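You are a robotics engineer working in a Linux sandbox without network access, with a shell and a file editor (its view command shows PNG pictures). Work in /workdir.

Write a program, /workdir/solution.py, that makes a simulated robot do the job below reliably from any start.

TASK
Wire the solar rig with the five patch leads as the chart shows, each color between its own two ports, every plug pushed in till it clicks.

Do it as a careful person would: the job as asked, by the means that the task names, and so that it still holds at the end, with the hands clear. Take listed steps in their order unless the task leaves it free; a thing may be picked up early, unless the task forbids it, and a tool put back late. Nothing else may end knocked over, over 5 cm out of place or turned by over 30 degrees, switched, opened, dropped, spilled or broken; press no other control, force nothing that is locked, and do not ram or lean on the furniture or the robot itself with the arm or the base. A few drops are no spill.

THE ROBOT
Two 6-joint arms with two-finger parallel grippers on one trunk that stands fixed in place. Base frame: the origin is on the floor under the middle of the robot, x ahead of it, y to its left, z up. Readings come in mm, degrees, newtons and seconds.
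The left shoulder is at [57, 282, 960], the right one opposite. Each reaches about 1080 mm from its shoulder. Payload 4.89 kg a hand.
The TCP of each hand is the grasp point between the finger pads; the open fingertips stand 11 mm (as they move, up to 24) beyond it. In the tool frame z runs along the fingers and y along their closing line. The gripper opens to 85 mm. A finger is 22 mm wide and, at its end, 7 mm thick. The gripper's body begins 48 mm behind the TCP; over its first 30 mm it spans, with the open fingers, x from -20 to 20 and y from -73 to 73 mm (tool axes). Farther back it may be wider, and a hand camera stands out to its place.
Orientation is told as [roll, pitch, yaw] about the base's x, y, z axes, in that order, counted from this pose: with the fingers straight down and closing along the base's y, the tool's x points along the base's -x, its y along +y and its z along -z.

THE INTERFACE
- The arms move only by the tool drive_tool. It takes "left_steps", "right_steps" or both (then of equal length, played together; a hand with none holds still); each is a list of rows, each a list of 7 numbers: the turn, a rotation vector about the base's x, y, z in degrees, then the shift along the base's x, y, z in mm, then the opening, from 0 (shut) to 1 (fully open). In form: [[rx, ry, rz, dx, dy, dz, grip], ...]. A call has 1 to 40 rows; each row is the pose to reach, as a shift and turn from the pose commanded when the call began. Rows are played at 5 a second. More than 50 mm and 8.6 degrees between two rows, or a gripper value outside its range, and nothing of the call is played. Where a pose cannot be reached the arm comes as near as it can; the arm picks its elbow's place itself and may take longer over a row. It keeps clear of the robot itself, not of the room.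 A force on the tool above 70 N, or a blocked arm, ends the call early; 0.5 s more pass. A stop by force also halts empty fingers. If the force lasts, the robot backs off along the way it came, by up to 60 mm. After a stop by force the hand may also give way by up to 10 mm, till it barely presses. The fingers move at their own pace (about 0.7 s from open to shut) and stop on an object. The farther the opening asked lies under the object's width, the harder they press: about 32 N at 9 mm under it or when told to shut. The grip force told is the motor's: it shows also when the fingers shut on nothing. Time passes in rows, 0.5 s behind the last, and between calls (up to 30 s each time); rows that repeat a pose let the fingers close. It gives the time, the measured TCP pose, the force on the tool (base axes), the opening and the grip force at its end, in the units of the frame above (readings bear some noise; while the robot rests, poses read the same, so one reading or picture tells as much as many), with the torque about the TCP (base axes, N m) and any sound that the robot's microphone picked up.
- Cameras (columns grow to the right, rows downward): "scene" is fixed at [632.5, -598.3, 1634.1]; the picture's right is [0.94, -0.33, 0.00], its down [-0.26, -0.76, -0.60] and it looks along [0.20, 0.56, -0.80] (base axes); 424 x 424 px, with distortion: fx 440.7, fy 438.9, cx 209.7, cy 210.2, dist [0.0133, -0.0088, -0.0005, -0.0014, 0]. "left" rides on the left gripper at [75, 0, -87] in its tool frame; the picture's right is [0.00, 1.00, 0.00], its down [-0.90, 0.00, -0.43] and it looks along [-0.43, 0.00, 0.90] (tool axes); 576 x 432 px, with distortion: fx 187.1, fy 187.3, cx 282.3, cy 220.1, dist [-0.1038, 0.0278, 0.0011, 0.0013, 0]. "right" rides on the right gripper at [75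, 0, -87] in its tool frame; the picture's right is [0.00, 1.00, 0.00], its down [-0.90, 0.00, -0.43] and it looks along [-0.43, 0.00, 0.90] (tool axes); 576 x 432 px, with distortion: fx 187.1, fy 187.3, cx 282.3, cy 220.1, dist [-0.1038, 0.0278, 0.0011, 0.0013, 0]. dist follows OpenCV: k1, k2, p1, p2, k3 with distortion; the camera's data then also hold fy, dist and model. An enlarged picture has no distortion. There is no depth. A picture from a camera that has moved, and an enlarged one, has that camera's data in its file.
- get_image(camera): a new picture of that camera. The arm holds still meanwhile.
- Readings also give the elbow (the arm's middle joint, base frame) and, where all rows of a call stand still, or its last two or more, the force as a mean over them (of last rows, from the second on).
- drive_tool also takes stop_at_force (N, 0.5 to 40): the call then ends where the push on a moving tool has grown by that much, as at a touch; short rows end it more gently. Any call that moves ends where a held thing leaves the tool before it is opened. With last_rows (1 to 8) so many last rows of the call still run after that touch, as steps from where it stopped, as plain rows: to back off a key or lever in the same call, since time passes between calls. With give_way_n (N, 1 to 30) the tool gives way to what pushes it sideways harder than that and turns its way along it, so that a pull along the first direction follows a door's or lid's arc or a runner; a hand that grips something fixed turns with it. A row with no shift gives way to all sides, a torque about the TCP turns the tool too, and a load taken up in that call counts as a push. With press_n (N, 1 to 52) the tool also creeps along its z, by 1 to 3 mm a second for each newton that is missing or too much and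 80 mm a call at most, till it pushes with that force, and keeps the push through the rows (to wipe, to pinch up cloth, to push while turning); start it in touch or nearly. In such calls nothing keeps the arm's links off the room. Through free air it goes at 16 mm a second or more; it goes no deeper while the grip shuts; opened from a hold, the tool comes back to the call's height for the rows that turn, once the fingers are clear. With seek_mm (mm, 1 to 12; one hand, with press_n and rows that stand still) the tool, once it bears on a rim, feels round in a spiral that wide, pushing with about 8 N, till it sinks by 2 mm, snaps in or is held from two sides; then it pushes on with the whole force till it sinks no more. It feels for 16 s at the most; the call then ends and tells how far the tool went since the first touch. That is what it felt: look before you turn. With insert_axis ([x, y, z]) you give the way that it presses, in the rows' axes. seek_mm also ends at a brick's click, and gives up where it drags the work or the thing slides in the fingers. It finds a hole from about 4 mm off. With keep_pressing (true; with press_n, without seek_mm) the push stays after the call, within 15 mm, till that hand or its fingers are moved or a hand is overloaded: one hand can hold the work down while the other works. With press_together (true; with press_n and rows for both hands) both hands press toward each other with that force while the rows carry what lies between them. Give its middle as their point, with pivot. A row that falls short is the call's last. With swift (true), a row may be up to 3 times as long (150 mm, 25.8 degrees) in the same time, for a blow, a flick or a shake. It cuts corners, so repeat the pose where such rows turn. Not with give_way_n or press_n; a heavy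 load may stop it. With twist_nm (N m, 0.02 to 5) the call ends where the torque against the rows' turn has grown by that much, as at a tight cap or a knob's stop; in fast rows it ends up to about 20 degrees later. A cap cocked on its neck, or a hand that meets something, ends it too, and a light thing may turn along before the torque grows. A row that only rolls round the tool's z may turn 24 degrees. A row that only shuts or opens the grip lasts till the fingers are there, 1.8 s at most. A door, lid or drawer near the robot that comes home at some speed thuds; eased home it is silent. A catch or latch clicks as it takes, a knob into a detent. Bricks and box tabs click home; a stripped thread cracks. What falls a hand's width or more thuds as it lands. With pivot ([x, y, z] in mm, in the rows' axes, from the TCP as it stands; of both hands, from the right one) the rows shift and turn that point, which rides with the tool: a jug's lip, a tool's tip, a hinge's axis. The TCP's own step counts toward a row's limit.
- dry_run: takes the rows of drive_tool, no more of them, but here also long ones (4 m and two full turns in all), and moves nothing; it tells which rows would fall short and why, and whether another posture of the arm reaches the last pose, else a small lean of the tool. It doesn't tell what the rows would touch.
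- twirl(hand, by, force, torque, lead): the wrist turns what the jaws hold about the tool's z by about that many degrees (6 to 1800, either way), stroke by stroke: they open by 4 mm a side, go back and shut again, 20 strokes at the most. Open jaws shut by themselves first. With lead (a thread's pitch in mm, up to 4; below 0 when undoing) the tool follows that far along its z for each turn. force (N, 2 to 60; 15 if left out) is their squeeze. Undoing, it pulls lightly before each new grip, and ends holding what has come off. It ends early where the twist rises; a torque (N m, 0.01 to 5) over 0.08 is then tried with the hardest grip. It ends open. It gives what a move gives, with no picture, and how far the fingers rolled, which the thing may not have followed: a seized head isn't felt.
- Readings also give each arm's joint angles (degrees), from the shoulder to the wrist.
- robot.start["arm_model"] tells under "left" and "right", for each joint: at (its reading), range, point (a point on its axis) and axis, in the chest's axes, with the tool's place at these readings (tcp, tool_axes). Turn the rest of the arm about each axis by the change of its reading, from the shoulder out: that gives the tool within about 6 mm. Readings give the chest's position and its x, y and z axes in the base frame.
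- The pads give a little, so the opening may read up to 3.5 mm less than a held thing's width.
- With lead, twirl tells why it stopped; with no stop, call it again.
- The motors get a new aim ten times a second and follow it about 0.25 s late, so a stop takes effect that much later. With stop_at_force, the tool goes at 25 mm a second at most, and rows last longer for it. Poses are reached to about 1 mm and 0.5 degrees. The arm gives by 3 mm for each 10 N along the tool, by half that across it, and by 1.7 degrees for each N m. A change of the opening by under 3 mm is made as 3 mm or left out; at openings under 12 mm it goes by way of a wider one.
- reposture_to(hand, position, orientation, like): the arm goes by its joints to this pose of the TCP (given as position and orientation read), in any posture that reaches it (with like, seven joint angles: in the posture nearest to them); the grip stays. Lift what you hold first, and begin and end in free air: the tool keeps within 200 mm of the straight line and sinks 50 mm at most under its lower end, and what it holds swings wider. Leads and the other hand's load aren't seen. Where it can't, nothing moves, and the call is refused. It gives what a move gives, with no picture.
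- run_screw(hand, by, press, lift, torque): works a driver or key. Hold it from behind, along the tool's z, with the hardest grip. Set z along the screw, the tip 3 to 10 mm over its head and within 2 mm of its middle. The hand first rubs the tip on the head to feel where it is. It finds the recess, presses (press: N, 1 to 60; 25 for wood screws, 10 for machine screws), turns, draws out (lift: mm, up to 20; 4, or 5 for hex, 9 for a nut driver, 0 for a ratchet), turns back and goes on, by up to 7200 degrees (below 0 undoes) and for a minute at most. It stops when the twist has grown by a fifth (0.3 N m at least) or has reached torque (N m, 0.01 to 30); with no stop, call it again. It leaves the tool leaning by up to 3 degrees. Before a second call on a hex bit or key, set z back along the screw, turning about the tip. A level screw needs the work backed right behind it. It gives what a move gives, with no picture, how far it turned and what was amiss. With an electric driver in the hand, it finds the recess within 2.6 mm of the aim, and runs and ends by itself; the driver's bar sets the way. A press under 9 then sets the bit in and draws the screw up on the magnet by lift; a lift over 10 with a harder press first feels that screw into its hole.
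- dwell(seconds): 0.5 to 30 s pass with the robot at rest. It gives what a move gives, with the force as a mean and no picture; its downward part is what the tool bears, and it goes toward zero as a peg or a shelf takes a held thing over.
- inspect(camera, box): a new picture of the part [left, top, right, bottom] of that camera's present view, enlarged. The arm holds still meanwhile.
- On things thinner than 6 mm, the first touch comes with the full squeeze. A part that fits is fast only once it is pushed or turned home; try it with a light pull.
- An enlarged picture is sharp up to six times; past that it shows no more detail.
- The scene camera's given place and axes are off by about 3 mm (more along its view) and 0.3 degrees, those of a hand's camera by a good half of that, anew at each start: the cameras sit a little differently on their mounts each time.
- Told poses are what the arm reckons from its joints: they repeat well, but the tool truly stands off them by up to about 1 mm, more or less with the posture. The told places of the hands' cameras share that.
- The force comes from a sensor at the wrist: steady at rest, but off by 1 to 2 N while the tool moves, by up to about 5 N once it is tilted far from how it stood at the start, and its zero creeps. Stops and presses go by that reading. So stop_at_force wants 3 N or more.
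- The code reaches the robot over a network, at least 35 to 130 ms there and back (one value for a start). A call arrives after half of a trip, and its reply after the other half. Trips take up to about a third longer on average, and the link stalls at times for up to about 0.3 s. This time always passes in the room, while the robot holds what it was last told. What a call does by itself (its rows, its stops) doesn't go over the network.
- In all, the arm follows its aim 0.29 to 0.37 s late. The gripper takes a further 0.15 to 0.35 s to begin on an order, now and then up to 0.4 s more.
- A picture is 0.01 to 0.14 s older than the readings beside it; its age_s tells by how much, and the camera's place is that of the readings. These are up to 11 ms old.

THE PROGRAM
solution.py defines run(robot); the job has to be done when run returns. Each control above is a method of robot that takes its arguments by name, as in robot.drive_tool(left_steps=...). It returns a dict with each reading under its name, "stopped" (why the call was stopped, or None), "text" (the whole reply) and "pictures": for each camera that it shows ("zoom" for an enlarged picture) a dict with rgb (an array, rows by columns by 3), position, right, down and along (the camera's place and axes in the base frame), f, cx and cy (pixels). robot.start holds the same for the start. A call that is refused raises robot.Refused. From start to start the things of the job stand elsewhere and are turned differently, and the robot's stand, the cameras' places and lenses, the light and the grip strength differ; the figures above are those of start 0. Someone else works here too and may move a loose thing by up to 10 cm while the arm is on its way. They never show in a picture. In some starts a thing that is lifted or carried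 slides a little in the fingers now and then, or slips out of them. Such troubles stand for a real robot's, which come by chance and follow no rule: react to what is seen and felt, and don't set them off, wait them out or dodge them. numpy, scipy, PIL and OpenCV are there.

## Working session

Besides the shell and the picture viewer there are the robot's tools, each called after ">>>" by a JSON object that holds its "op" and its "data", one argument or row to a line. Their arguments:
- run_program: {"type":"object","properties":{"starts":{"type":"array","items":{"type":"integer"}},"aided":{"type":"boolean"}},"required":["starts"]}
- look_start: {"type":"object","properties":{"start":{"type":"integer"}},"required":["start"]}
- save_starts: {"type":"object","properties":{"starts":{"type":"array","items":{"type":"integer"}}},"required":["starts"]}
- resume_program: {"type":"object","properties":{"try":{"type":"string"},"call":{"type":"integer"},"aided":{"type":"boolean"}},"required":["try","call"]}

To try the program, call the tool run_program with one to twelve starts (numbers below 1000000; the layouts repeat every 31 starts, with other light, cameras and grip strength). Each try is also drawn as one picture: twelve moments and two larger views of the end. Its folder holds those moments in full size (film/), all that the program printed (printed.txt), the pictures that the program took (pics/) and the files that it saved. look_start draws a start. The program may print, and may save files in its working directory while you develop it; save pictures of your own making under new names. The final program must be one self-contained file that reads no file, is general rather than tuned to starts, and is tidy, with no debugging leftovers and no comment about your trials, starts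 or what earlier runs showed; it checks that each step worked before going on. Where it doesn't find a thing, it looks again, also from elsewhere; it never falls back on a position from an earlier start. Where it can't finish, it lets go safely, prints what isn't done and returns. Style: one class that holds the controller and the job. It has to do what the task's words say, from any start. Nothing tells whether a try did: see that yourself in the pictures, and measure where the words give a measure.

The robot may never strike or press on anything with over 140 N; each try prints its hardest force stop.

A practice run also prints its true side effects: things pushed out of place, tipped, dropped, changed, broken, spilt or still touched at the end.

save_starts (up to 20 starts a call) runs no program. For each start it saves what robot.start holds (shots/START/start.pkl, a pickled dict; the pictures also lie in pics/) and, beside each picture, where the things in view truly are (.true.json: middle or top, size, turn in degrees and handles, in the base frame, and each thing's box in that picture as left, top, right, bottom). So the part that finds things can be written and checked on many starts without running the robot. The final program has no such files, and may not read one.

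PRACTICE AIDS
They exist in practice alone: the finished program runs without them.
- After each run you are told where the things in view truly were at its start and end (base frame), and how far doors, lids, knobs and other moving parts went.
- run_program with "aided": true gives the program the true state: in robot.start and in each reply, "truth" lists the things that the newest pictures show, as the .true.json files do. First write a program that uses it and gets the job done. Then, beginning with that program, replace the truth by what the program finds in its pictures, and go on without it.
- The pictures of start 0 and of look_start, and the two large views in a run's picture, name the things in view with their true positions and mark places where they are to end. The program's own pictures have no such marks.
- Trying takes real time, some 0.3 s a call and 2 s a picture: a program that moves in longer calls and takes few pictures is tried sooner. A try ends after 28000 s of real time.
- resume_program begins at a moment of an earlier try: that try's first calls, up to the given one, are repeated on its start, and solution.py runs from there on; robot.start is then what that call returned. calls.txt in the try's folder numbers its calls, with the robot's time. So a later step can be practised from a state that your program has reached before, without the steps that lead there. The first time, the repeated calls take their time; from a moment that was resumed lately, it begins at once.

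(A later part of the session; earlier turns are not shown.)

View /workdir/runs/008_start0/film.png

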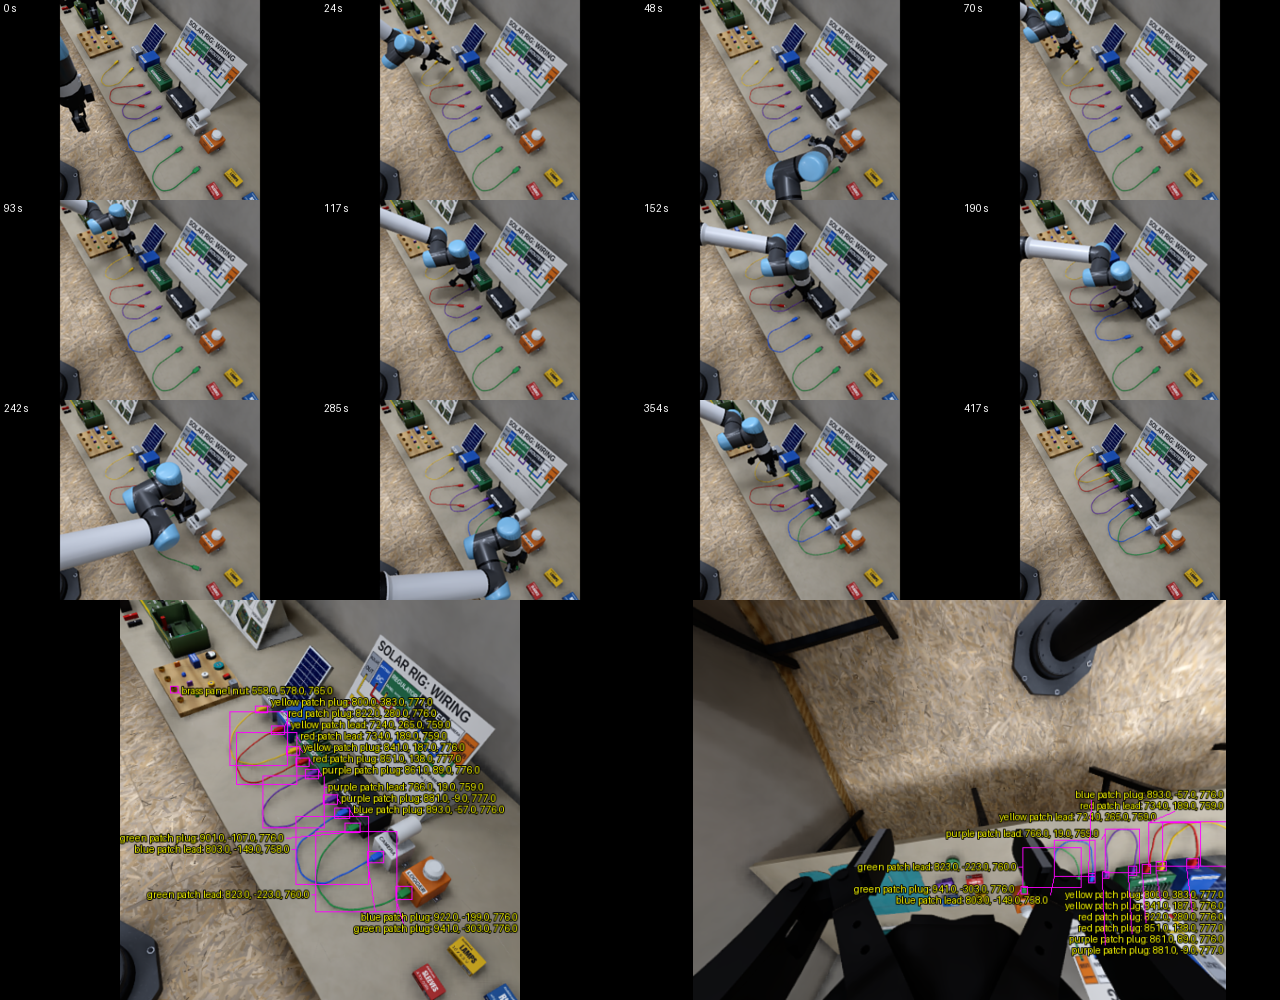

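```bash
cd /workdir && wc -l main.py && cat main.py
```

```text
701 main.py
"""Wires the solar rig: ten plugs, found by sight, each pushed into its port till it clicks.

Lengths are mm, angles degrees, forces N.  Frames:
  rig   origin midway along the row of ports; x into the devices, y to the left, z up
  plug  origin in the middle of its body; x toward the metal tip, z up
"""
from collections import namedtuple

import cv2
import numpy as np
from scipy.ndimage import gaussian_filter, map_coordinates
from scipy.optimize import least_squares
from scipy.spatial.transform import Rotation

Shape = namedtuple("Shape", "width height tip hole")
JACK = Shape(13, 13, 10, (6.7, 6.7))
LAN = Shape(15, 13, 13, (12.9, 9.2))
USB = Shape(17, 11, 9, (13.2, 5.7))
BODY, BOOT = 14, 24         # from a plug's middle to its body's ends and to its boot's end

# The chart: each color's kind of plug and its two ports, the left one first.
CHART = {
    "yellow": (JACK, "SOLAR OUT", "REGULATOR PANEL"),
    "red": (JACK, "BATTERY DC", "REGULATOR BATTERY"),
    "purple": (JACK, "REGULATOR LOAD", "ROUTER POWER"),
    "blue": (LAN, "ROUTER LAN", "CAMERA LAN"),
    "green": (USB, "ROUTER USB", "LOGGER USB"),
}
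COLOR_OF = {port: color for color, row in CHART.items() for port in row[1:]}

# The rig: where the ports lie along it, and the colored fronts by which it is found.
PORT_Y = {"SOLAR OUT": 350, "BATTERY DC": 245, "REGULATOR PANEL": 150, "REGULATOR BATTERY": 100,
          "REGULATOR LOAD": 50, "ROUTER POWER": -50, "ROUTER LAN": -100, "ROUTER USB": -150,
          "CAMERA LAN": -245, "LOGGER USB": -350}
PORT_HEIGHT = 36
FRONTS = {"blue": (209, 281), "green": (26, 174), "orange": (-384, -316)}

# Middle and half width of each hue, with the bench taken as grey.
HUES = {"yellow": (54, 15), "red": (357, 17), "purple": (264, 19), "blue": (223, 19),
        "green": (142, 30), "orange": (26, 14)}
BENCH_TINT = np.array([1.0, 0.95, 0.83])

FINGER = 24                 # from the TCP to the tips of nearly shut fingers
LEAN = 12                   # the hand leans back by this, to stay clear of the devices
ARM_STIFFNESS = 3.6         # N per mm
X, Y, Z = np.eye(3)
FINGERS_DOWN = np.diag([-1.0, 1.0, -1.0])


class Hitch(Exception):
    """A step did not work out."""


class Pose(namedtuple("Pose", "p R")):
    """A place and its axes; a @ b chains two poses, or carries points out of a's frame."""

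    def __matmul__(self, other):
        if isinstance(other, Pose):
            return Pose(self.p + self.R @ other.p, self.R @ other.R)
        return self.p + np.asarray(other, float) @ self.R.T

    def inv(self):
        return Pose(-self.R.T @ self.p, self.R.T)

    def shifted(self, by):
        return Pose(self.p + by, self.R)

    def nudged(self, x):
        """Shifted by x[:3] and turned by the rotation vector x[3:], in its own axes."""
        return self @ Pose(np.asarray(x[:3], float), Rotation.from_rotvec(x[3:], True).as_matrix())

    def angles(self):
        return Rotation.from_matrix(self.R).as_euler("xyz", True)


Picture = namedtuple("Picture", "rgb pose f center dist")


def pose(x=0.0, y=0.0, z=0.0, roll=0.0, pitch=0.0, yaw=0.0):
    turn = Rotation.from_euler("xyz", [roll, pitch, yaw], True)
    return Pose(np.array([x, y, z], float), turn.as_matrix())


def tool_pose(*args, **kwargs):
    """A pose of the tool, its angles counted from fingers straight down."""
    return pose(*args, **kwargs) @ Pose(np.zeros(3), FINGERS_DOWN)


def unit(v):
    return v / np.linalg.norm(v, axis=-1, keepdims=True)


def project(pic, points):
    local = pic.pose.inv() @ points
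    depth = np.maximum(local[..., 2], 1.0)
    x, y = np.clip(local[..., 0] / depth, -3, 3), np.clip(local[..., 1] / depth, -3, 3)
    k1, k2, p1, p2, k3 = pic.dist
    r2 = x * x + y * y
    gain = 1 + r2 * (k1 + r2 * (k2 + r2 * k3))
    bent = [x * gain + 2 * p1 * x * y + p2 * (r2 + 2 * x * x),
            y * gain + p1 * (r2 + 2 * y * y) + 2 * p2 * x * y]
    return np.stack(bent, -1) * pic.f + pic.center


def sample(pic, image, points):
    """The image's values where a grid of points appears in the picture."""
    uv = project(pic, points).astype(np.float32)
    return cv2.remap(image, uv[..., 0], uv[..., 1], cv2.INTER_LINEAR)


def color_share(rgb, color):
    """How surely each pixel has this color, from 0 to 1."""
    hue = cv2.cvtColor(rgb / 255, cv2.COLOR_RGB2HSV)[..., 0]
    middle, half = HUES[color]
    off = abs((hue - middle + 180) % 360 - 180)
    high, low = rgb.max(-1), rgb.min(-1)
    saturation = (high - low) / (high + 12)
    return np.clip((saturation - 0.2) / 0.25, 0, 1) * np.clip((1.3 - off / half) / 0.6, 0, 1)


def plug_hulls(shape):
    """Surface points of a plug's two convex parts: the rounded body and the boot."""
    a, b = np.meshgrid(*[np.linspace(0, np.pi / 2, 7)] * 2)
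    corner = 3 * np.stack([np.cos(a) * np.cos(b), np.cos(a) * np.sin(b), np.sin(a)], -1)
    corner = corner.reshape(-1, 3) + [BODY - 3, shape.width / 2 - 3, shape.height / 2 - 3]
    body = [corner * [i, j, k] for i in (-1, 1) for j in (-1, 1) for k in (-1, 1)]
    return np.concatenate(body), cone(-BODY, 4.5, -BOOT, 3.0)


def cone(x0, r0, x1, r1):
    t = np.linspace(0, 2 * np.pi, 40, endpoint=False)
    return np.concatenate([np.stack([np.full(40, x), r * np.cos(t), r * np.sin(t)], -1)
                           for x, r in ((x0, r0), (x1, r1))])


def outline(pic, plug, points, gap):
    """Points evenly spaced along a convex part's silhouette, their outward normals, its polygon."""
    uv = project(pic, plug @ points).astype(np.float32)
    order = cv2.convexHull(uv, returnPoints=False)[:, 0]
    order = np.append(order, order[0])
    sides = np.diff(uv[order], axis=0)
    run = np.r_[0, np.cumsum(np.linalg.norm(sides, axis=1))]
    at = np.arange(0, run[-1], gap)
    side = np.searchsorted(run, at, side="right") - 1
    part = ((at - run[side]) / (run[side + 1] - run[side]))[:, None]
    spots = points[order[side]] * (1 - part) + points[order[side + 1]] * part
    normals = unit(sides[side][:, ::-1] * [1, -1])
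    normals *= np.sign(((uv[order[side]] - uv.mean(0)) * normals).sum(1))[:, None]
    return spots, normals, uv[order]


def color_edges(pic, share, uv, normals, reach, width):
    """How far along each normal the color ends, in pixels, and whether it ends there at all."""
    def along(image, offsets):
        at = uv[:, None] + offsets[..., None] * normals[:, None]
        return map_coordinates(image, [at[..., 1], at[..., 0]], order=1, cval=np.nan)

    k = int(2 * width)
    t = np.arange(-reach - width, reach + width + 0.01, 0.5)
    total = np.pad(np.cumsum(along(share, t[None]), 1), ((0, 0), (1, 0)))
    drop = np.nan_to_num(2 * total[:, k:-k] - total[:, :-2 * k] - total[:, 2 * k:]) / k
    t = t[k:len(t) - k + 1] - 0.25
    best = (drop * (1 - 0.3 * (t / reach) ** 2)).argmax(1)
    across = t[best, None] + np.arange(-3, 3.01, 0.25)
    rgb = np.nan_to_num(np.stack([along(pic.rgb[..., i], across) for i in range(3)], -1))
    inner, outer = rgb[:, :3].mean(1, keepdims=True), rgb[:, -3:].mean(1, keepdims=True)
    mix = ((rgb - outer) * (inner - outer)).sum(-1) / (((inner - outer) ** 2).sum(-1) + 1e-6)
    return t[best] + (np.clip(mix, 0, 1).mean(1) - 0.5) * 6.25, drop[np.arange(len(uv)), best] > 0.5


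def fit_plug(pics, color, guess, spread, reaches=(3, 1.5, 0.7, 0.4), held=False):
    """Fits a plug's outline to pictures; gives its pose and the part of the outline that agrees.

    spread is the doubt in the guess along and about its axes.  The flanks of a held plug are
    left out, since the pads mirror its color.
    """
    body, boot = plug_hulls(CHART[color][0])
    cord = cone(-BOOT, 2.0, -BOOT - 15, 2.0)
    shares = [color_share(cv2.GaussianBlur(pic.rgb, (0, 0), 0.7), color) for pic in pics]
    x, spread = np.zeros(6), np.asarray(spread, float)
    for reach in reaches:
        plug, seen, count = guess.nudged(x), [], 0
        for pic, share in zip(pics, shares):
            scale = pic.f[0] / max((pic.pose.inv() @ plug.p)[2], 30)
            parts = [outline(pic, plug, part, gap * scale)
                     for part, gap in ((body, 0.6), (boot, 0.3), (cord, 9))]
            for index, (spots, normals, _) in enumerate(parts[:2]):
                uv = project(pic, plug @ spots)
                keep = np.all([[cv2.pointPolygonTest(other[2], tuple(q), True) < -0.35 * scale
                                for q in uv] for other in parts if other is not parts[index]], 0)
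                if held:
                    keep &= (spots[:, 0] < 3.2 - BODY) | (spots[:, 0] > BODY - 2.4)
                spots, normals, uv = spots[keep], normals[keep], uv[keep]
                offsets, found = color_edges(pic, share, uv, normals, max(reach * scale, 2),
                                             max(0.4 * scale, 2))
                edges = uv + offsets[:, None] * normals
                seen.append((pic, scale, spots[found], edges[found], normals[found]))
                count += len(spots)

        def misses(x):
            plug = guess.nudged(x)
            return np.concatenate([((project(pic, plug @ spots) - edges) * normals).sum(1) / scale
                                   for pic, scale, spots, edges, normals in seen])

        def costs(x):
            miss = misses(x) / (reach / 4)
            return np.r_[np.sign(miss) * np.sqrt(np.log1p(miss ** 2)) * reach / 1.2, x / spread]

        x = least_squares(costs, x, x_scale=spread, max_nfev=25).x
    return guess.nudged(x), (abs(misses(x)) < 0.3).sum() / max(count, 1)


def find_port(pic, expected, shape, search):
    """Finds a port's light rim on the devices' front, near the expected pose; None if unseen."""
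    step, (a, b) = 0.1, np.array(shape.hole) / 2

    def grid(margin):
        ny, nz = round((a + 1 + margin) / step), round((b + 1 + margin) / step)
        return np.meshgrid(np.arange(-ny, ny + 1) * step, np.arange(-nz, nz + 1) * step)

    y, z = grid(0)
    out = np.hypot(y, z) - a if shape is JACK else np.maximum(abs(y) - a, abs(z) - b)
    pixel = np.linalg.norm(expected.p - pic.pose.p) / pic.f[0]
    rim = gaussian_filter(np.float32((out > 0) & (out < 0.7)), 0.9 * pixel / step)
    y, z = grid(search)
    front = sample(pic, pic.rgb.min(-1), expected @ np.stack([0 * y, y, z], -1))
    match = cv2.matchTemplate(front + np.float32(np.cos(37 * y + 53 * z)), rim,
                              cv2.TM_CCOEFF_NORMED, mask=np.float32(out < 0.4))
    match = np.nan_to_num(match, posinf=0, neginf=0)
    row, column = np.unravel_index(match.argmax(), match.shape)
    if match.max() < 0.8:
        return None
    return expected @ [0, column * step - search, row * step - search]


class SolarRigJob:
    """Drives the two arms, one at a time, and does the wiring."""

    def __init__(self, robot):
        self.robot = robot
        self.now = dict(robot.start)
        self.hand = "right"
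        self.grips = {"left": 1.0, "right": 1.0}
        self.rigs = {}
        self.tints = {name: BENCH_TINT for name in ("left", "right", "scene")}
        self.mount_errors = {name: np.zeros(6) for name in self.tints}
        self.lenses = {}
        for hand in self.grips:
            self.hand = hand
            told = self.picture(robot.start["pictures"][hand], hand)
            self.lenses[hand] = told._replace(pose=self.tool().inv() @ told.pose)
        self.seated = set()
        self.holding = None

    # ---------------------------------------------------------------- arms

    def read(self, name):
        return np.array(self.now[f"{self.hand}_{name}"], float)

    def tool(self):
        return tool_pose(*self.read("position"), *self.read("orientation"))

    @property
    def rig(self):
        return self.rigs[self.hand]

    def play(self, rows, **options):
        rows = [[float(v) for v in row] for row in rows]
        try:
            self.now = self.robot.drive_tool(**{f"{self.hand}_steps": rows}, **options)
        except self.robot.Refused as refusal:
            raise Hitch(f"a move was refused: {refusal}") from refusal
        self.grips[self.hand] = rows[-1][6]
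        return self.now

    def move(self, goal, opening=None, step=45, touch=None):
        """Goes straight to a pose.  With touch it stops at that force, and tells whether it did."""
        grip = self.grips[self.hand] if opening is None else opening / 85
        start = self.tool()
        turn = Rotation.from_matrix(goal.R @ start.R.T).as_rotvec(True)
        shift = goal.p - start.p
        count = max(np.linalg.norm(shift) / step, np.linalg.norm(turn) / min(8, step / 4), 1)
        count = min(int(np.ceil(count)), 40)
        rows = [[*(turn * k / count), *(shift * k / count), grip] for k in range(1, count + 1)]
        stopped = self.play(rows, **({"stop_at_force": touch} if touch else {}))["stopped"]
        if stopped and touch:
            return True
        if stopped or np.linalg.norm(self.tool().p - goal.p) > 12:
            raise Hitch(f"the {self.hand} hand fell short: {stopped or 'out of reach'}")
        return False

    def settle(self, goal):
        """Goes to a nearby pose and corrects what is left."""
        for _ in range(4):
            self.move(goal, step=12)
            if np.linalg.norm(self.tool().p - goal.p) < 0.6:
                return

    def set_opening(self, opening):
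        self.play([[0, 0, 0, 0, 0, 0, opening / 85]] * 2)

    def travel(self, goal, opening=None):
        """Goes to a pose above the work, rising clear of it first."""
        here = self.tool()
        clear = min(goal.p[2], self.rig.p[2] + 130) if self.hand in self.rigs else goal.p[2]
        if here.p[2] < clear - 15:
            self.move(here.shifted(Z * (clear - here.p[2])))
        self.move(goal, opening)

    def park(self):
        side = 1 if self.hand == "left" else -1
        self.travel(tool_pose(470, 560 * side, 1100))

    def use(self, hand):
        if hand != self.hand:
            self.park()
            self.hand = hand

    # ---------------------------------------------------------------- cameras

    def picture(self, data, camera):
        axes = np.column_stack([data["right"], data["down"], data["along"]])
        told = Pose(np.array(data["position"], float), Rotation.from_matrix(axes).as_matrix())
        return Picture(np.float32(data["rgb"] / self.tints[camera]),
                       told.nudged(self.mount_errors[camera]),
                       np.array([data["f"], data.get("fy", data["f"])]),
                       np.array([data["cx"], data["cy"]]), data.get("dist", np.zeros(5)))

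    def snapshot(self, camera):
        return self.picture(self.robot.get_image(camera=camera)["pictures"][camera], camera)

    def zoom(self, point, times):
        """An enlarged picture of a point from the working hand's camera."""
        lens = self.lenses[self.hand]
        size = np.array(lens.rgb.shape[1::-1])
        half = size / times / 2
        middle = np.clip(project(lens, self.tool().inv() @ point), half, size - half)
        box = [int(v) for v in (*(middle - half), *(middle + half))]
< truncated lines 341-388 >
... > 0.55:
                    yield rig

    def port(self, name):
        return self.rig @ pose(y=PORT_Y[name])

    def calibrate(self):
        """Sights ports from several sides; solves for the rig's pose and the camera's mounting."""
        side = 1 if self.hand == "left" else -1
        self.mount_errors[self.hand] = np.zeros(6)
        sightings, start, x = [], self.rig, np.zeros(10)
        spread = np.array([30, 30, 10, 4, 1.3, 1.3, 1.3, 0.2, 0.2, 0.2])

        def rig_at(x):
            return start @ pose(*x[:3], yaw=x[3])

        def costs(x):
            misses = [(project(pic._replace(pose=pic.pose.nudged(x[4:])), rig_at(x) @ (Y * y)) - uv)
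                      * 230 / pic.f for pic, y, uv in sightings]
            miss = np.concatenate(misses) / 0.4
            return np.r_[np.sign(miss) * np.sqrt(2 * np.log1p(miss ** 2 / 2)), x / spread]

        for y, pitch, yaw in ((0, -42, 0), (100, -40, 32), (100, -8, 0), (150, -40, -32),
                              (290, -40, -30), (290, -42, 15), (290, -8, 0)):
            target = self.rig @ (Y * y * side)
            self.travel(self.viewpoint(self.rig, target, 235, pitch, yaw * side), 85)
            pic = self.zoom(target, 3)
            for name, port_y in PORT_Y.items():
                if abs(port_y - y * side) <= 100:
                    search = 5 if len(sightings) > 5 else 15
                    spot = find_port(pic, self.port(name), CHART[COLOR_OF[name]][0], search)
                    if spot is not None:
                        sightings.append((pic, port_y, project(pic, spot)))
            if not sightings:
                return False
            x = least_squares(costs, x, x_scale=spread).x
            self.rigs[self.hand] = rig_at(x)
        misses = abs(costs(x)[:-len(x)])
        print("calib", self.hand, len(sightings), np.round(x, 2), self.rig.p, self.rig.angles()[2],
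              np.round(np.percentile(misses, [50, 90, 100]), 2))
        if len(sightings) < 8 or np.median(misses) > 1.2:
            return False
        self.mount_errors[self.hand] = x[4:]
        return True

    def survey(self):
        """Finds the rig and measures it with each hand."""
        self.park()
        self.use("left")
        self.park()
        for hand in ("left", "right"):
            self.use(hand)
            for rig in self.find_rig():
                self.rigs[hand] = rig
                if self.calibrate():
                    break
            else:
                raise Hitch("the rig was not found")
            self.balance_colors()

    def balance_colors(self):
        """Takes the bench in front of the rig as this camera's grey."""
        self.travel(self.rig @ tool_pose(-150, 0, 200))
        pic = self.snapshot(self.hand)
        x, y = np.meshgrid(np.arange(-200, -30, 5), np.arange(-300, 300, 5))
        bench = sample(pic, pic.rgb, self.rig @ np.stack([x, y, 0 * x - PORT_HEIGHT], -1))
        tint = np.median(bench.reshape(-1, 3), 0) * self.tints[self.hand]
        self.tints[self.hand] = np.clip(tint / tint[0], BENCH_TINT - 0.12, BENCH_TINT + 0.12)

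    # ---------------------------------------------------------------- finding plugs

    def color_map(self, pics, color, low, high):
        """A color's share on the level of lying plugs, a pixel a mm, over a range of rig x and y."""
        x, y = np.meshgrid(np.arange(low[0], high[0]), np.arange(low[1], high[1]))
        points = self.rig @ np.stack([x, y, 0 * x + 6 - PORT_HEIGHT], -1)
        layers = [sample(pic, color_share(cv2.GaussianBlur(pic.rgb, (0, 0), 0.6), color), points)
                  for pic in pics]
        return np.max(layers, 0) * (x < -6)

    def spot_plugs(self, pics, color, low, high):
        """Poses of what looks like a lying plug of this color, the likeliest first."""
        shape = CHART[color][0]
        share = np.pad(np.float32(self.color_map(pics, color, low, high)), 60)
        disk = np.float32(cv2.getStructuringElement(cv2.MORPH_ELLIPSE, (13, 13)))
        wide = np.float32(cv2.getStructuringElement(cv2.MORPH_ELLIPSE, (41, 41)))
        thick = cv2.filter2D(share, -1, disk / disk.sum())
        thick[cv2.filter2D(share, -1, wide / wide.sum()) > 0.6] = 0
        parts = [*plug_hulls(shape), cone(-BOOT, 2.0, -BOOT - 10, 2.0)]
        found = []
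        for _ in range(8):
            row, column = np.unravel_index(thick.argmax(), thick.shape)
            if thick[row, column] < 0.55:
                break
            corner = np.array([column - 60 + low[0], row - 60 + low[1]])
            sight = np.r_[corner, 6 - PORT_HEIGHT] - self.rig.inv() @ pics[0].pose.p
            patch, results = share[row - 60:row + 61, column - 60:column + 61], []
            for yaw in range(-180, 180, 6):
                inside = np.zeros((85, 85), np.uint8)
                for part in parts:
                    points = pose(yaw=yaw) @ part
                    flat = points[:, :2] - points[:, 2:] * sight[:2] / sight[2]
                    hull = cv2.convexHull(np.int32((flat + 42) * 16))
                    cv2.fillConvexPoly(inside, hull, 1, shift=4)
                around = cv2.dilate(inside, np.ones((7, 7))) - inside
                weights = np.float32(inside / inside.sum() - around / around.sum())
                _, score, _, at = cv2.minMaxLoc(cv2.matchTemplate(patch, weights, cv2.TM_CCORR))
                results.append((score, *(corner + at - 18), yaw))
            score, x, y, yaw = max(results)
            cv2.circle(thick, (int(column), int(row)), 16, 0, -1)
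            plug = self.rig @ pose(x, y, shape.height / 2 - PORT_HEIGHT, yaw=yaw)
            if score > 0.45:
                found.append((score, plug))
        found.sort(key=lambda item: -item[0])
        print("spot", color, [(round(s, 2), np.round(p.p[:2]).tolist(), round(p.angles()[2])) for s, p in found])
        plugs = []
        for _, plug in found:
            if all(np.linalg.norm(plug.p - other.p) > 12 for other in plugs):
                plugs.append(plug)
        return plugs

    def open_ports(self, color):
        return [name for name in CHART[color][1:] if name not in self.seated]

    def overview(self):
        """Looks over the bench; gives (plug, port) for every loose plug in sight."""
        self.travel(self.rig @ tool_pose(-125, 0, 260), 85)
        pics = [self.zoom(self.rig @ [-150, y, -PORT_HEIGHT], 2) for y in (260, -260)]
        jobs = []
        for color in CHART:
            ports = self.open_ports(color)
            if ports:
                plugs = self.spot_plugs(pics, color, (-340, -600), (0, 600))[:len(ports)]
                plugs.sort(key=lambda plug: -(self.rig.inv() @ plug.p)[1])
                if len(plugs) < len(ports) and plugs:
                    ports.sort(key=lambda name: np.linalg.norm(self.port(name).p - plugs[0].p))
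                jobs += zip(plugs, ports)
        return jobs

    def choose(self, jobs):
        """The job whose cord will come to lie farthest from the plugs that are still loose."""
        def cost(job):
            plug, port = job
            others = [self.port(port).inv() @ other.p for other, _ in jobs if other is not plug]
            return sum(np.exp(-(y / 30) ** 2) for _, y, _ in others) - PORT_Y[port] / 2000
        return min(jobs, key=cost)

    # ---------------------------------------------------------------- taking a plug

    @staticmethod
    def grasp_on(plug, shape):
        """The tool's pose with the fingertips on both flanks of a plug, just above its underside."""
        low = 1 - shape.height / 2 + 11 * np.sin(np.radians(LEAN))
        return plug @ tool_pose(-1, 0, low, pitch=-LEAN) @ pose(z=-FINGER)

    def upright(self, plug):
        """A plug's pose without roll and with a limited pitch."""
        _, pitch, yaw = plug.angles()
        return pose(*plug.p, 0, np.clip(pitch, -8, 8), yaw)

    def look_closely(self, plug, color):
        """Measures a lying plug, looking along the way that the fingers will take."""
        shape = CHART[color][0]
        for _ in range(3):
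            grasp = self.grasp_on(self.upright(plug), shape)
            self.travel(grasp @ pose(*(-self.lenses[self.hand].pose.p - Z * 215)), shape.width + 9)
            pic = self.zoom(plug.p, 4)
            near = np.round((self.rig.inv() @ plug.p)[:2])
            spotted = self.spot_plugs([pic], color, near - 70, near + 70)
            if not spotted:
                break
            guess = min(spotted, key=lambda other: np.linalg.norm(other.p - plug.p))
            moved = plug.inv() @ guess
            plug, agreement = fit_plug([pic], color, guess, [3, 3, 1.5, 4, 3, 8])
            print("close", np.round(plug.p, 1), np.round(plug.angles(), 1), round(agreement, 2))
            if agreement < 0.5:
                break
            if np.linalg.norm(moved.p) < 20 and abs(moved.angles()[2]) < 25:
                return plug, pic
        raise Hitch(f"the {color} plug is not where it was seen")

    def take(self, plug, color):
        """Grips a lying plug; gives its pose in the tool's frame."""
        shape = CHART[color][0]
        plug, first = self.look_closely(plug, color)
        grasp = self.grasp_on(self.upright(plug), shape)
        self.move(grasp @ pose(z=-95))
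        self.move(grasp @ pose(z=-45))
        touched = self.move(grasp @ pose(z=6), step=5, touch=4)
        short = (self.tool().inv() @ grasp.p)[2]
        print("touch", touched, np.round(self.tool().inv() @ grasp.p, 1))
        if short > 5:
            self.move(self.tool() @ pose(z=-60))
            raise Hitch(f"something is in the way of the fingers at the {color} plug")
        self.move(self.tool() @ pose(z=-1.5))
        second = self.zoom(plug @ (-X * 5), 5)
        plug, agreement = fit_plug([first, second], color, plug, [3, 3, 3, 6, 5, 5])
        print("low", np.round(plug.p, 1), np.round(plug.angles(), 1), round(agreement, 2))
        self.holding = color
        self.set_opening(0)
        width = self.read("width")
        print("width", width)
        if abs(width - shape.width) > 1.2:
            raise Hitch(f"the grip on the {color} plug measures {width:.1f} mm")
        return self.between_pads(self.tool().inv() @ plug)

    @staticmethod
    def between_pads(held):
        """A plug's pose in the tool's frame once the pads have centered and squared it."""
        axis = unit(held.R[:, 0] * [1, 0, 1])
        return Pose(held.p * [1, 0, 1], np.column_stack([axis, Y, np.cross(axis, Y)]))

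    # ---------------------------------------------------------------- plugging in

    def check_grip(self):
        width = self.read("width")
        if abs(width - CHART[self.holding][0].width) > 1.5:
            raise Hitch(f"the {self.holding} plug slipped")

    def carry(self, held, goal):
        """Brings the held plug to a pose, over the plugs that are already in."""
        start, end = self.tool(), goal @ held.inv()
        top = max(end.p[2], start.p[2], (self.rig @ held.inv()).p[2]) + 24
        for way in (start.shifted(Z * (top - start.p[2])), end.shifted(Z * (top - end.p[2])), end):
            self.move(way, step=20)
            self.check_grip()

    def sight_port(self, held, name):
        """Sees the port and the held plug in one picture; gives the poses of both."""
        color, port = COLOR_OF[name], self.port(name)
        pic = self.zoom((self.tool() @ held) @ (X * 6), 5)
        spot = find_port(pic, port, CHART[color][0], 4)
        plug, agreement = fit_plug([pic], color, self.tool() @ held, [3, 1, 3, 0.5, 6, 1], held=True)
        change = held.inv() @ self.tool().inv() @ plug
        print("sight", None if spot is None else np.round(port.inv() @ spot, 1), np.round(change.p, 1),
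              np.round(change.angles(), 1), round(agreement, 2))
        if spot is not None:
            port = Pose(spot, port.R)
        return port, held @ pose(y=change.p[1])

    def press(self, force):
        """Pushes toward the devices; tells whether a click was heard."""
        reply = self.play([[0] * 7] * 8, press_n=force, insert_axis=self.rig.R[:, 0].tolist())
        return "snap" in str(reply.get("heard", "")) or "click" in str(reply.get("heard", ""))

    def ease(self):
        """Takes the push off."""
        push = -self.read("wrist_force") @ self.rig.R[:, 0]
        self.play([[0, 0, 0, *(-self.rig.R[:, 0] * max(push - 3, 0) / ARM_STIFFNESS), 0]])

    def insert(self, held, name):
        """Lines the held plug up with its port and pushes it home."""
        shape = CHART[COLOR_OF[name]][0]
        mouth = -BODY - shape.tip
        self.carry(held, self.port(name) @ pose(mouth - 17))
        for _ in range(3):
            port, held = self.sight_port(held, name)
            self.settle(port @ pose(mouth - 3) @ held.inv())
            for force in (18, 24, 30):
                clicked = self.press(force)
                at = port.inv() @ self.tool() @ held
                depth = at.p[0] - mouth
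                print("press", force, clicked, round(depth, 1), np.round(at.p[1:], 1), self.read("wrist_force"))
                if clicked or depth < 2.5:
                    break
            if clicked:
                self.press(force)
            self.ease()
            if clicked:
                return
            self.move(port @ pose(mouth - 17) @ held.inv(), step=10)
            self.check_grip()
        raise Hitch(f"the plug did not go into {name}")

    def let_go(self):
        self.set_opening(CHART[self.holding][0].width + 10)
        self.holding = None
        self.move(self.tool() @ pose(z=-60), step=20)

    def recover(self):
        """Lays a held plug down, if there is one, and lifts the hand clear."""
        if self.holding:
            here = self.rig.inv() @ self.tool()
            if self.read("width") > 5 and here.p[2] > 0:
                self.move(self.tool().shifted(self.rig.R[:, 0] * min(-85 - here.p[0], 0)), step=15)
                self.move(self.tool().shifted(-Z * (here.p[2] + 16)), step=5, touch=4)
            self.let_go()

    # ---------------------------------------------------------------- the job

    def wire(self, plug, name):
        middle = (plug.p[1] + self.port(name).p[1]) / 2
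        if abs(middle) > 80:
            self.use("left" if middle > 0 else "right")
        self.insert(self.take(plug, COLOR_OF[name]), name)
        self.let_go()
        self.seated.add(name)

    def run(self):
        self.survey()
        for _ in range(16):
            if len(self.seated) == len(PORT_Y):
                break
            try:
                jobs = self.overview()
                plug, name = self.choose(jobs)
                print("==", name, self.now["clock"])
                self.wire(plug, name)
            except Hitch as hitch:
                print("HITCH", hitch)
                self.recover()
        self.park()
        print("missing", set(PORT_Y) - self.seated)


def run(robot):
    SolarRigJob(robot).run()
```

```bash
cd /workdir && ls runs && cat runs/*start1/printed.txt | tail -80
```

```text
003_start0
004_start0
005_start0
006_start0
007_start0
008_start0
008_start1
sight [ 0.  -0.1  0.2] [ 0.4 -1.5 -0.4] [ 0.  -0.7 -0. ] 0.74
press 18 True 10.0 [0.1 0.4] [-18.   -2.2   3.8]
spot red [(0.83, [782.0, 122.0], 0), (0.83, [782.0, 122.0], 0), (0.52, [909.0, -514.0], 96), (0.49, [902.0, -461.0], -156), (0.48, [902.0, -461.0], -156), (0.48, [912.0, -460.0], 6), (0.46, [814.0, 298.0], 12)]
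spot purple [(0.85, [836.0, -27.0], 12), (0.84, [836.0, -27.0], 12), (0.84, [813.0, 85.0], 12), (0.83, [813.0, 85.0], 12), (0.65, [805.0, 83.0], 12)]
spot blue [(0.82, [846.0, -72.0], 12), (0.8, [869.0, -183.0], 12), (0.8, [846.0, -72.0], 12), (0.78, [869.0, -183.0], 12), (0.76, [868.0, -184.0], 12), (0.67, [840.0, -73.0], 12)]
spot green [(0.82, [855.0, -259.0], 12), (0.82, [855.0, -259.0], 12), (0.81, [828.0, -148.0], 12), (0.81, [828.0, -148.0], 12), (0.63, [851.0, -260.0], 12), (0.6, [822.0, -150.0], 12)]
== REGULATOR LOAD 164.2
spot purple [(0.86, [813.0, 86.0], 12), (0.85, [813.0, 86.0], 12)]
close [813.5  85.9 745.3] [ 0.1 -0.7 11.7] 1.0
touch True [ 0.3 -0.2  0.1]
low [813.1  86.  746.8] [ 1.7  0.9 11.9] 0.98
width 13.0
sight [0.  0.  0.2] [ 1.3 -1.7 -0.9] [-0.  -1.6 -0.1] 0.85
press 18 True 10.1 [-0.2 -0. ] [-17.4  -0.6   3.1]
spot red [(0.84, [781.0, 123.0], 0), (0.83, [781.0, 123.0], 0), (0.53, [909.0, -514.0], 96), (0.49, [924.0, -465.0], 114), (0.49, [924.0, -465.0], 114), (0.49, [902.0, -461.0], -156), (0.47, [813.0, 297.0], 12)]
spot purple [(0.84, [836.0, -27.0], 12), (0.83, [836.0, -27.0], 12), (0.74, [833.0, -27.0], 12), (0.53, [854.0, 91.0], 12), (0.53, [853.0, 91.0], 12)]
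spot blue [(0.82, [846.0, -72.0], 12), (0.8, [847.0, -72.0], 12), (0.8, [869.0, -183.0], 12), (0.78, [869.0, -183.0], 12), (0.74, [844.0, -72.0], 12), (0.65, [864.0, -184.0], 12)]
spot green [(0.83, [855.0, -259.0], 12), (0.83, [855.0, -259.0], 12), (0.81, [829.0, -148.0], 12), (0.81, [828.0, -148.0], 12), (0.63, [851.0, -260.0], 12), (0.62, [823.0, -149.0], 12)]
== REGULATOR BATTERY 197.7
spot red [(0.9, [783.0, 124.0], 0), (0.9, [783.0, 124.0], 0)]
close [782.  123.6 746.5] [ 0.5 -0.7 -0.1] 1.0
touch True [ 0.   0.9 -1.2]
low [781.8 123.7 747.4] [1.8 3.  0.3] 0.71
width 13.3
sight [0.  0.  0.3] [ 0.9 -1.4 -1.2] [-0.  -3.6  0.2] 0.93
press 18 False 6.3 [ 0.2 -0.4] [-19.   -0.5   3.5]
press 24 True 10.5 [-0.1 -0.3] [-22.8  -0.8   3.9]
spot purple [(0.85, [836.0, -27.0], 12), (0.84, [836.0, -27.0], 12), (0.84, [836.0, -27.0], 12), (0.52, [853.0, 91.0], 12)]
spot blue [(0.81, [847.0, -72.0], 12), (0.8, [847.0, -72.0], 12), (0.8, [869.0, -183.0], 12), (0.77, [870.0, -183.0], 12), (0.74, [868.0, -184.0], 12), (0.67, [841.0, -73.0], 12)]
spot green [(0.82, [855.0, -259.0], 12), (0.82, [855.0, -259.0], 12), (0.81, [829.0, -149.0], 12), (0.81, [829.0, -149.0], 12), (0.77, [827.0, -149.0], 12), (0.67, [852.0, -259.0], 12)]
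== ROUTER POWER 232.0
spot purple [(0.87, [837.0, -26.0], 12), (0.86, [837.0, -26.0], 12), (0.64, [828.0, -27.0], 12)]
close [836.8 -25.7 746. ] [-0.  -1.1 11.8] 1.0
touch True [ 0.1  0.  -0.8]
low [836.7 -25.7 746.2] [ 0.6 -1.9 11.9] 0.72
width 13.0
sight [0.  0.  0.2] [ 0.6 -1.4 -0.8] [-0.  -1.9  0. ] 0.8
press 18 False 6.5 [-0.  0.] [-17.    2.1   1.9]
press 24 True 10.6 [0.1 0.3] [-24.4   1.6   3.3]
spot blue [(0.82, [846.0, -72.0], 12), (0.81, [869.0, -183.0], 12), (0.8, [847.0, -72.0], 12), (0.78, [869.0, -183.0], 12), (0.72, [867.0, -184.0], 12), (0.67, [841.0, -73.0], 12)]
spot green [(0.83, [855.0, -259.0], 12), (0.82, [855.0, -259.0], 12), (0.81, [829.0, -148.0], 12), (0.81, [829.0, -148.0], 12), (0.68, [852.0, -259.0], 12), (0.61, [823.0, -149.0], 12)]
== ROUTER LAN 267.1
HITCH the left hand fell short: out of reach
spot blue [(0.82, [846.0, -72.0], 12), (0.81, [869.0, -183.0], 12), (0.8, [847.0, -72.0], 12), (0.79, [869.0, -183.0], 12), (0.69, [842.0, -73.0], 12), (0.67, [865.0, -184.0], 12)]
spot green [(0.82, [855.0, -259.0], 12), (0.82, [855.0, -259.0], 12), (0.82, [828.0, -148.0], 12), (0.82, [828.0, -148.0], 12), (0.73, [853.0, -259.0], 12), (0.66, [824.0, -149.0], 12)]
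== ROUTER LAN 272.1
HITCH the left hand fell short: out of reach
spot blue [(0.82, [846.0, -72.0], 12), (0.81, [869.0, -183.0], 12), (0.8, [847.0, -72.0], 12), (0.79, [869.0, -183.0], 12), (0.77, [845.0, -72.0], 12), (0.66, [864.0, -184.0], 12)]
spot green [(0.83, [855.0, -259.0], 12), (0.82, [855.0, -259.0], 12), (0.82, [828.0, -148.0], 12), (0.82, [828.0, -148.0], 12), (0.63, [851.0, -260.0], 12), (0.62, [823.0, -149.0], 12)]
== ROUTER LAN 277.1
HITCH the left hand fell short: out of reach
spot blue [(0.82, [846.0, -72.0], 12), (0.8, [869.0, -183.0], 12), (0.8, [847.0, -72.0], 12), (0.78, [869.0, -183.0], 12), (0.71, [866.0, -184.0], 12), (0.69, [842.0, -73.0], 12)]
spot green [(0.83, [855.0, -259.0], 12), (0.82, [855.0, -259.0], 12), (0.82, [828.0, -148.0], 12), (0.82, [828.0, -148.0], 12), (0.64, [851.0, -260.0], 12), (0.62, [823.0, -149.0], 12)]
== ROUTER LAN 282.4
HITCH the left hand fell short: out of reach
spot blue [(0.82, [846.0, -72.0], 12), (0.81, [846.0, -72.0], 12), (0.81, [869.0, -183.0], 12), (0.78, [869.0, -183.0], 12), (0.67, [841.0, -73.0], 12), (0.66, [864.0, -184.0], 12)]
spot green [(0.82, [855.0, -259.0], 12), (0.82, [855.0, -259.0], 12), (0.82, [828.0, -148.0], 12), (0.82, [828.0, -148.0], 12), (0.64, [851.0, -260.0], 12), (0.62, [823.0, -149.0], 12)]
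== ROUTER LAN 287.4
HITCH the left hand fell short: out of reach
spot blue [(0.83, [846.0, -72.0], 12), (0.81, [847.0, -72.0], 12), (0.78, [869.0, -183.0], 12), (0.77, [869.0, -183.0], 12), (0.77, [845.0, -72.0], 12), (0.51, [856.0, -186.0], 12)]
spot green [(0.82, [855.0, -259.0], 12), (0.82, [855.0, -259.0], 12), (0.81, [828.0, -148.0], 12), (0.81, [828.0, -148.0], 12), (0.64, [824.0, -150.0], 12), (0.63, [851.0, -260.0], 12)]
== ROUTER LAN 293.1
HITCH the left hand fell short: out of reach
spot blue [(0.82, [846.0, -72.0], 12), (0.8, [869.0, -183.0], 12), (0.8, [847.0, -72.0], 12), (0.78, [869.0, -183.0], 12), (0.7, [842.0, -73.0], 12), (0.57, [860.0, -185.0], 12)]
spot green [(0.82, [855.0, -259.0], 12), (0.82, [855.0, -259.0], 12), (0.81, [828.0, -148.0], 12), (0.81, [828.0, -148.0], 12), (0.63, [851.0, -260.0], 12), (0.62, [823.0, -150.0], 12)]
== ROUTER LAN 298.1
HITCH the left hand fell short: out of reach
spot blue [(0.82, [846.0, -72.0], 12), (0.81, [869.0, -183.0], 12), (0.8, [847.0, -72.0], 12), (0.78, [869.0, -183.0], 12), (0.75, [868.0, -184.0], 12), (0.67, [841.0, -73.0], 12)]
spot green [(0.83, [855.0, -259.0], 12), (0.82, [855.0, -259.0], 12), (0.81, [828.0, -148.0], 12), (0.81, [828.0, -148.0], 12), (0.64, [851.0, -260.0], 12), (0.62, [823.0, -149.0], 12)]
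== ROUTER LAN 303.7
HITCH the left hand fell short: out of reach
spot blue [(0.82, [846.0, -72.0], 12), (0.8, [847.0, -72.0], 12), (0.79, [869.0, -183.0], 12), (0.77, [869.0, -183.0], 12), (0.68, [841.0, -73.0], 12), (0.64, [864.0, -184.0], 12)]
spot green [(0.81, [855.0, -259.0], 12), (0.81, [855.0, -259.0], 12), (0.81, [828.0, -149.0], 12), (0.81, [828.0, -149.0], 12), (0.72, [853.0, -259.0], 12), (0.62, [823.0, -150.0], 12)]
== ROUTER LAN 309.4
HITCH the left hand fell short: out of reach
spot blue [(0.82, [846.0, -72.0], 12), (0.8, [847.0, -72.0], 12), (0.78, [869.0, -183.0], 12), (0.78, [869.0, -183.0], 12), (0.67, [841.0, -73.0], 12), (0.47, [854.0, -186.0], 12)]
spot green [(0.83, [855.0, -259.0], 12), (0.82, [855.0, -259.0], 12), (0.82, [828.0, -148.0], 12), (0.82, [828.0, -148.0], 12), (0.68, [825.0, -149.0], 12), (0.64, [851.0, -260.0], 12)]
== ROUTER LAN 315.2
HITCH the left hand fell short: out of reach
missing {'ROUTER USB', 'ROUTER LAN', 'LOGGER USB', 'CAMERA LAN'}
```

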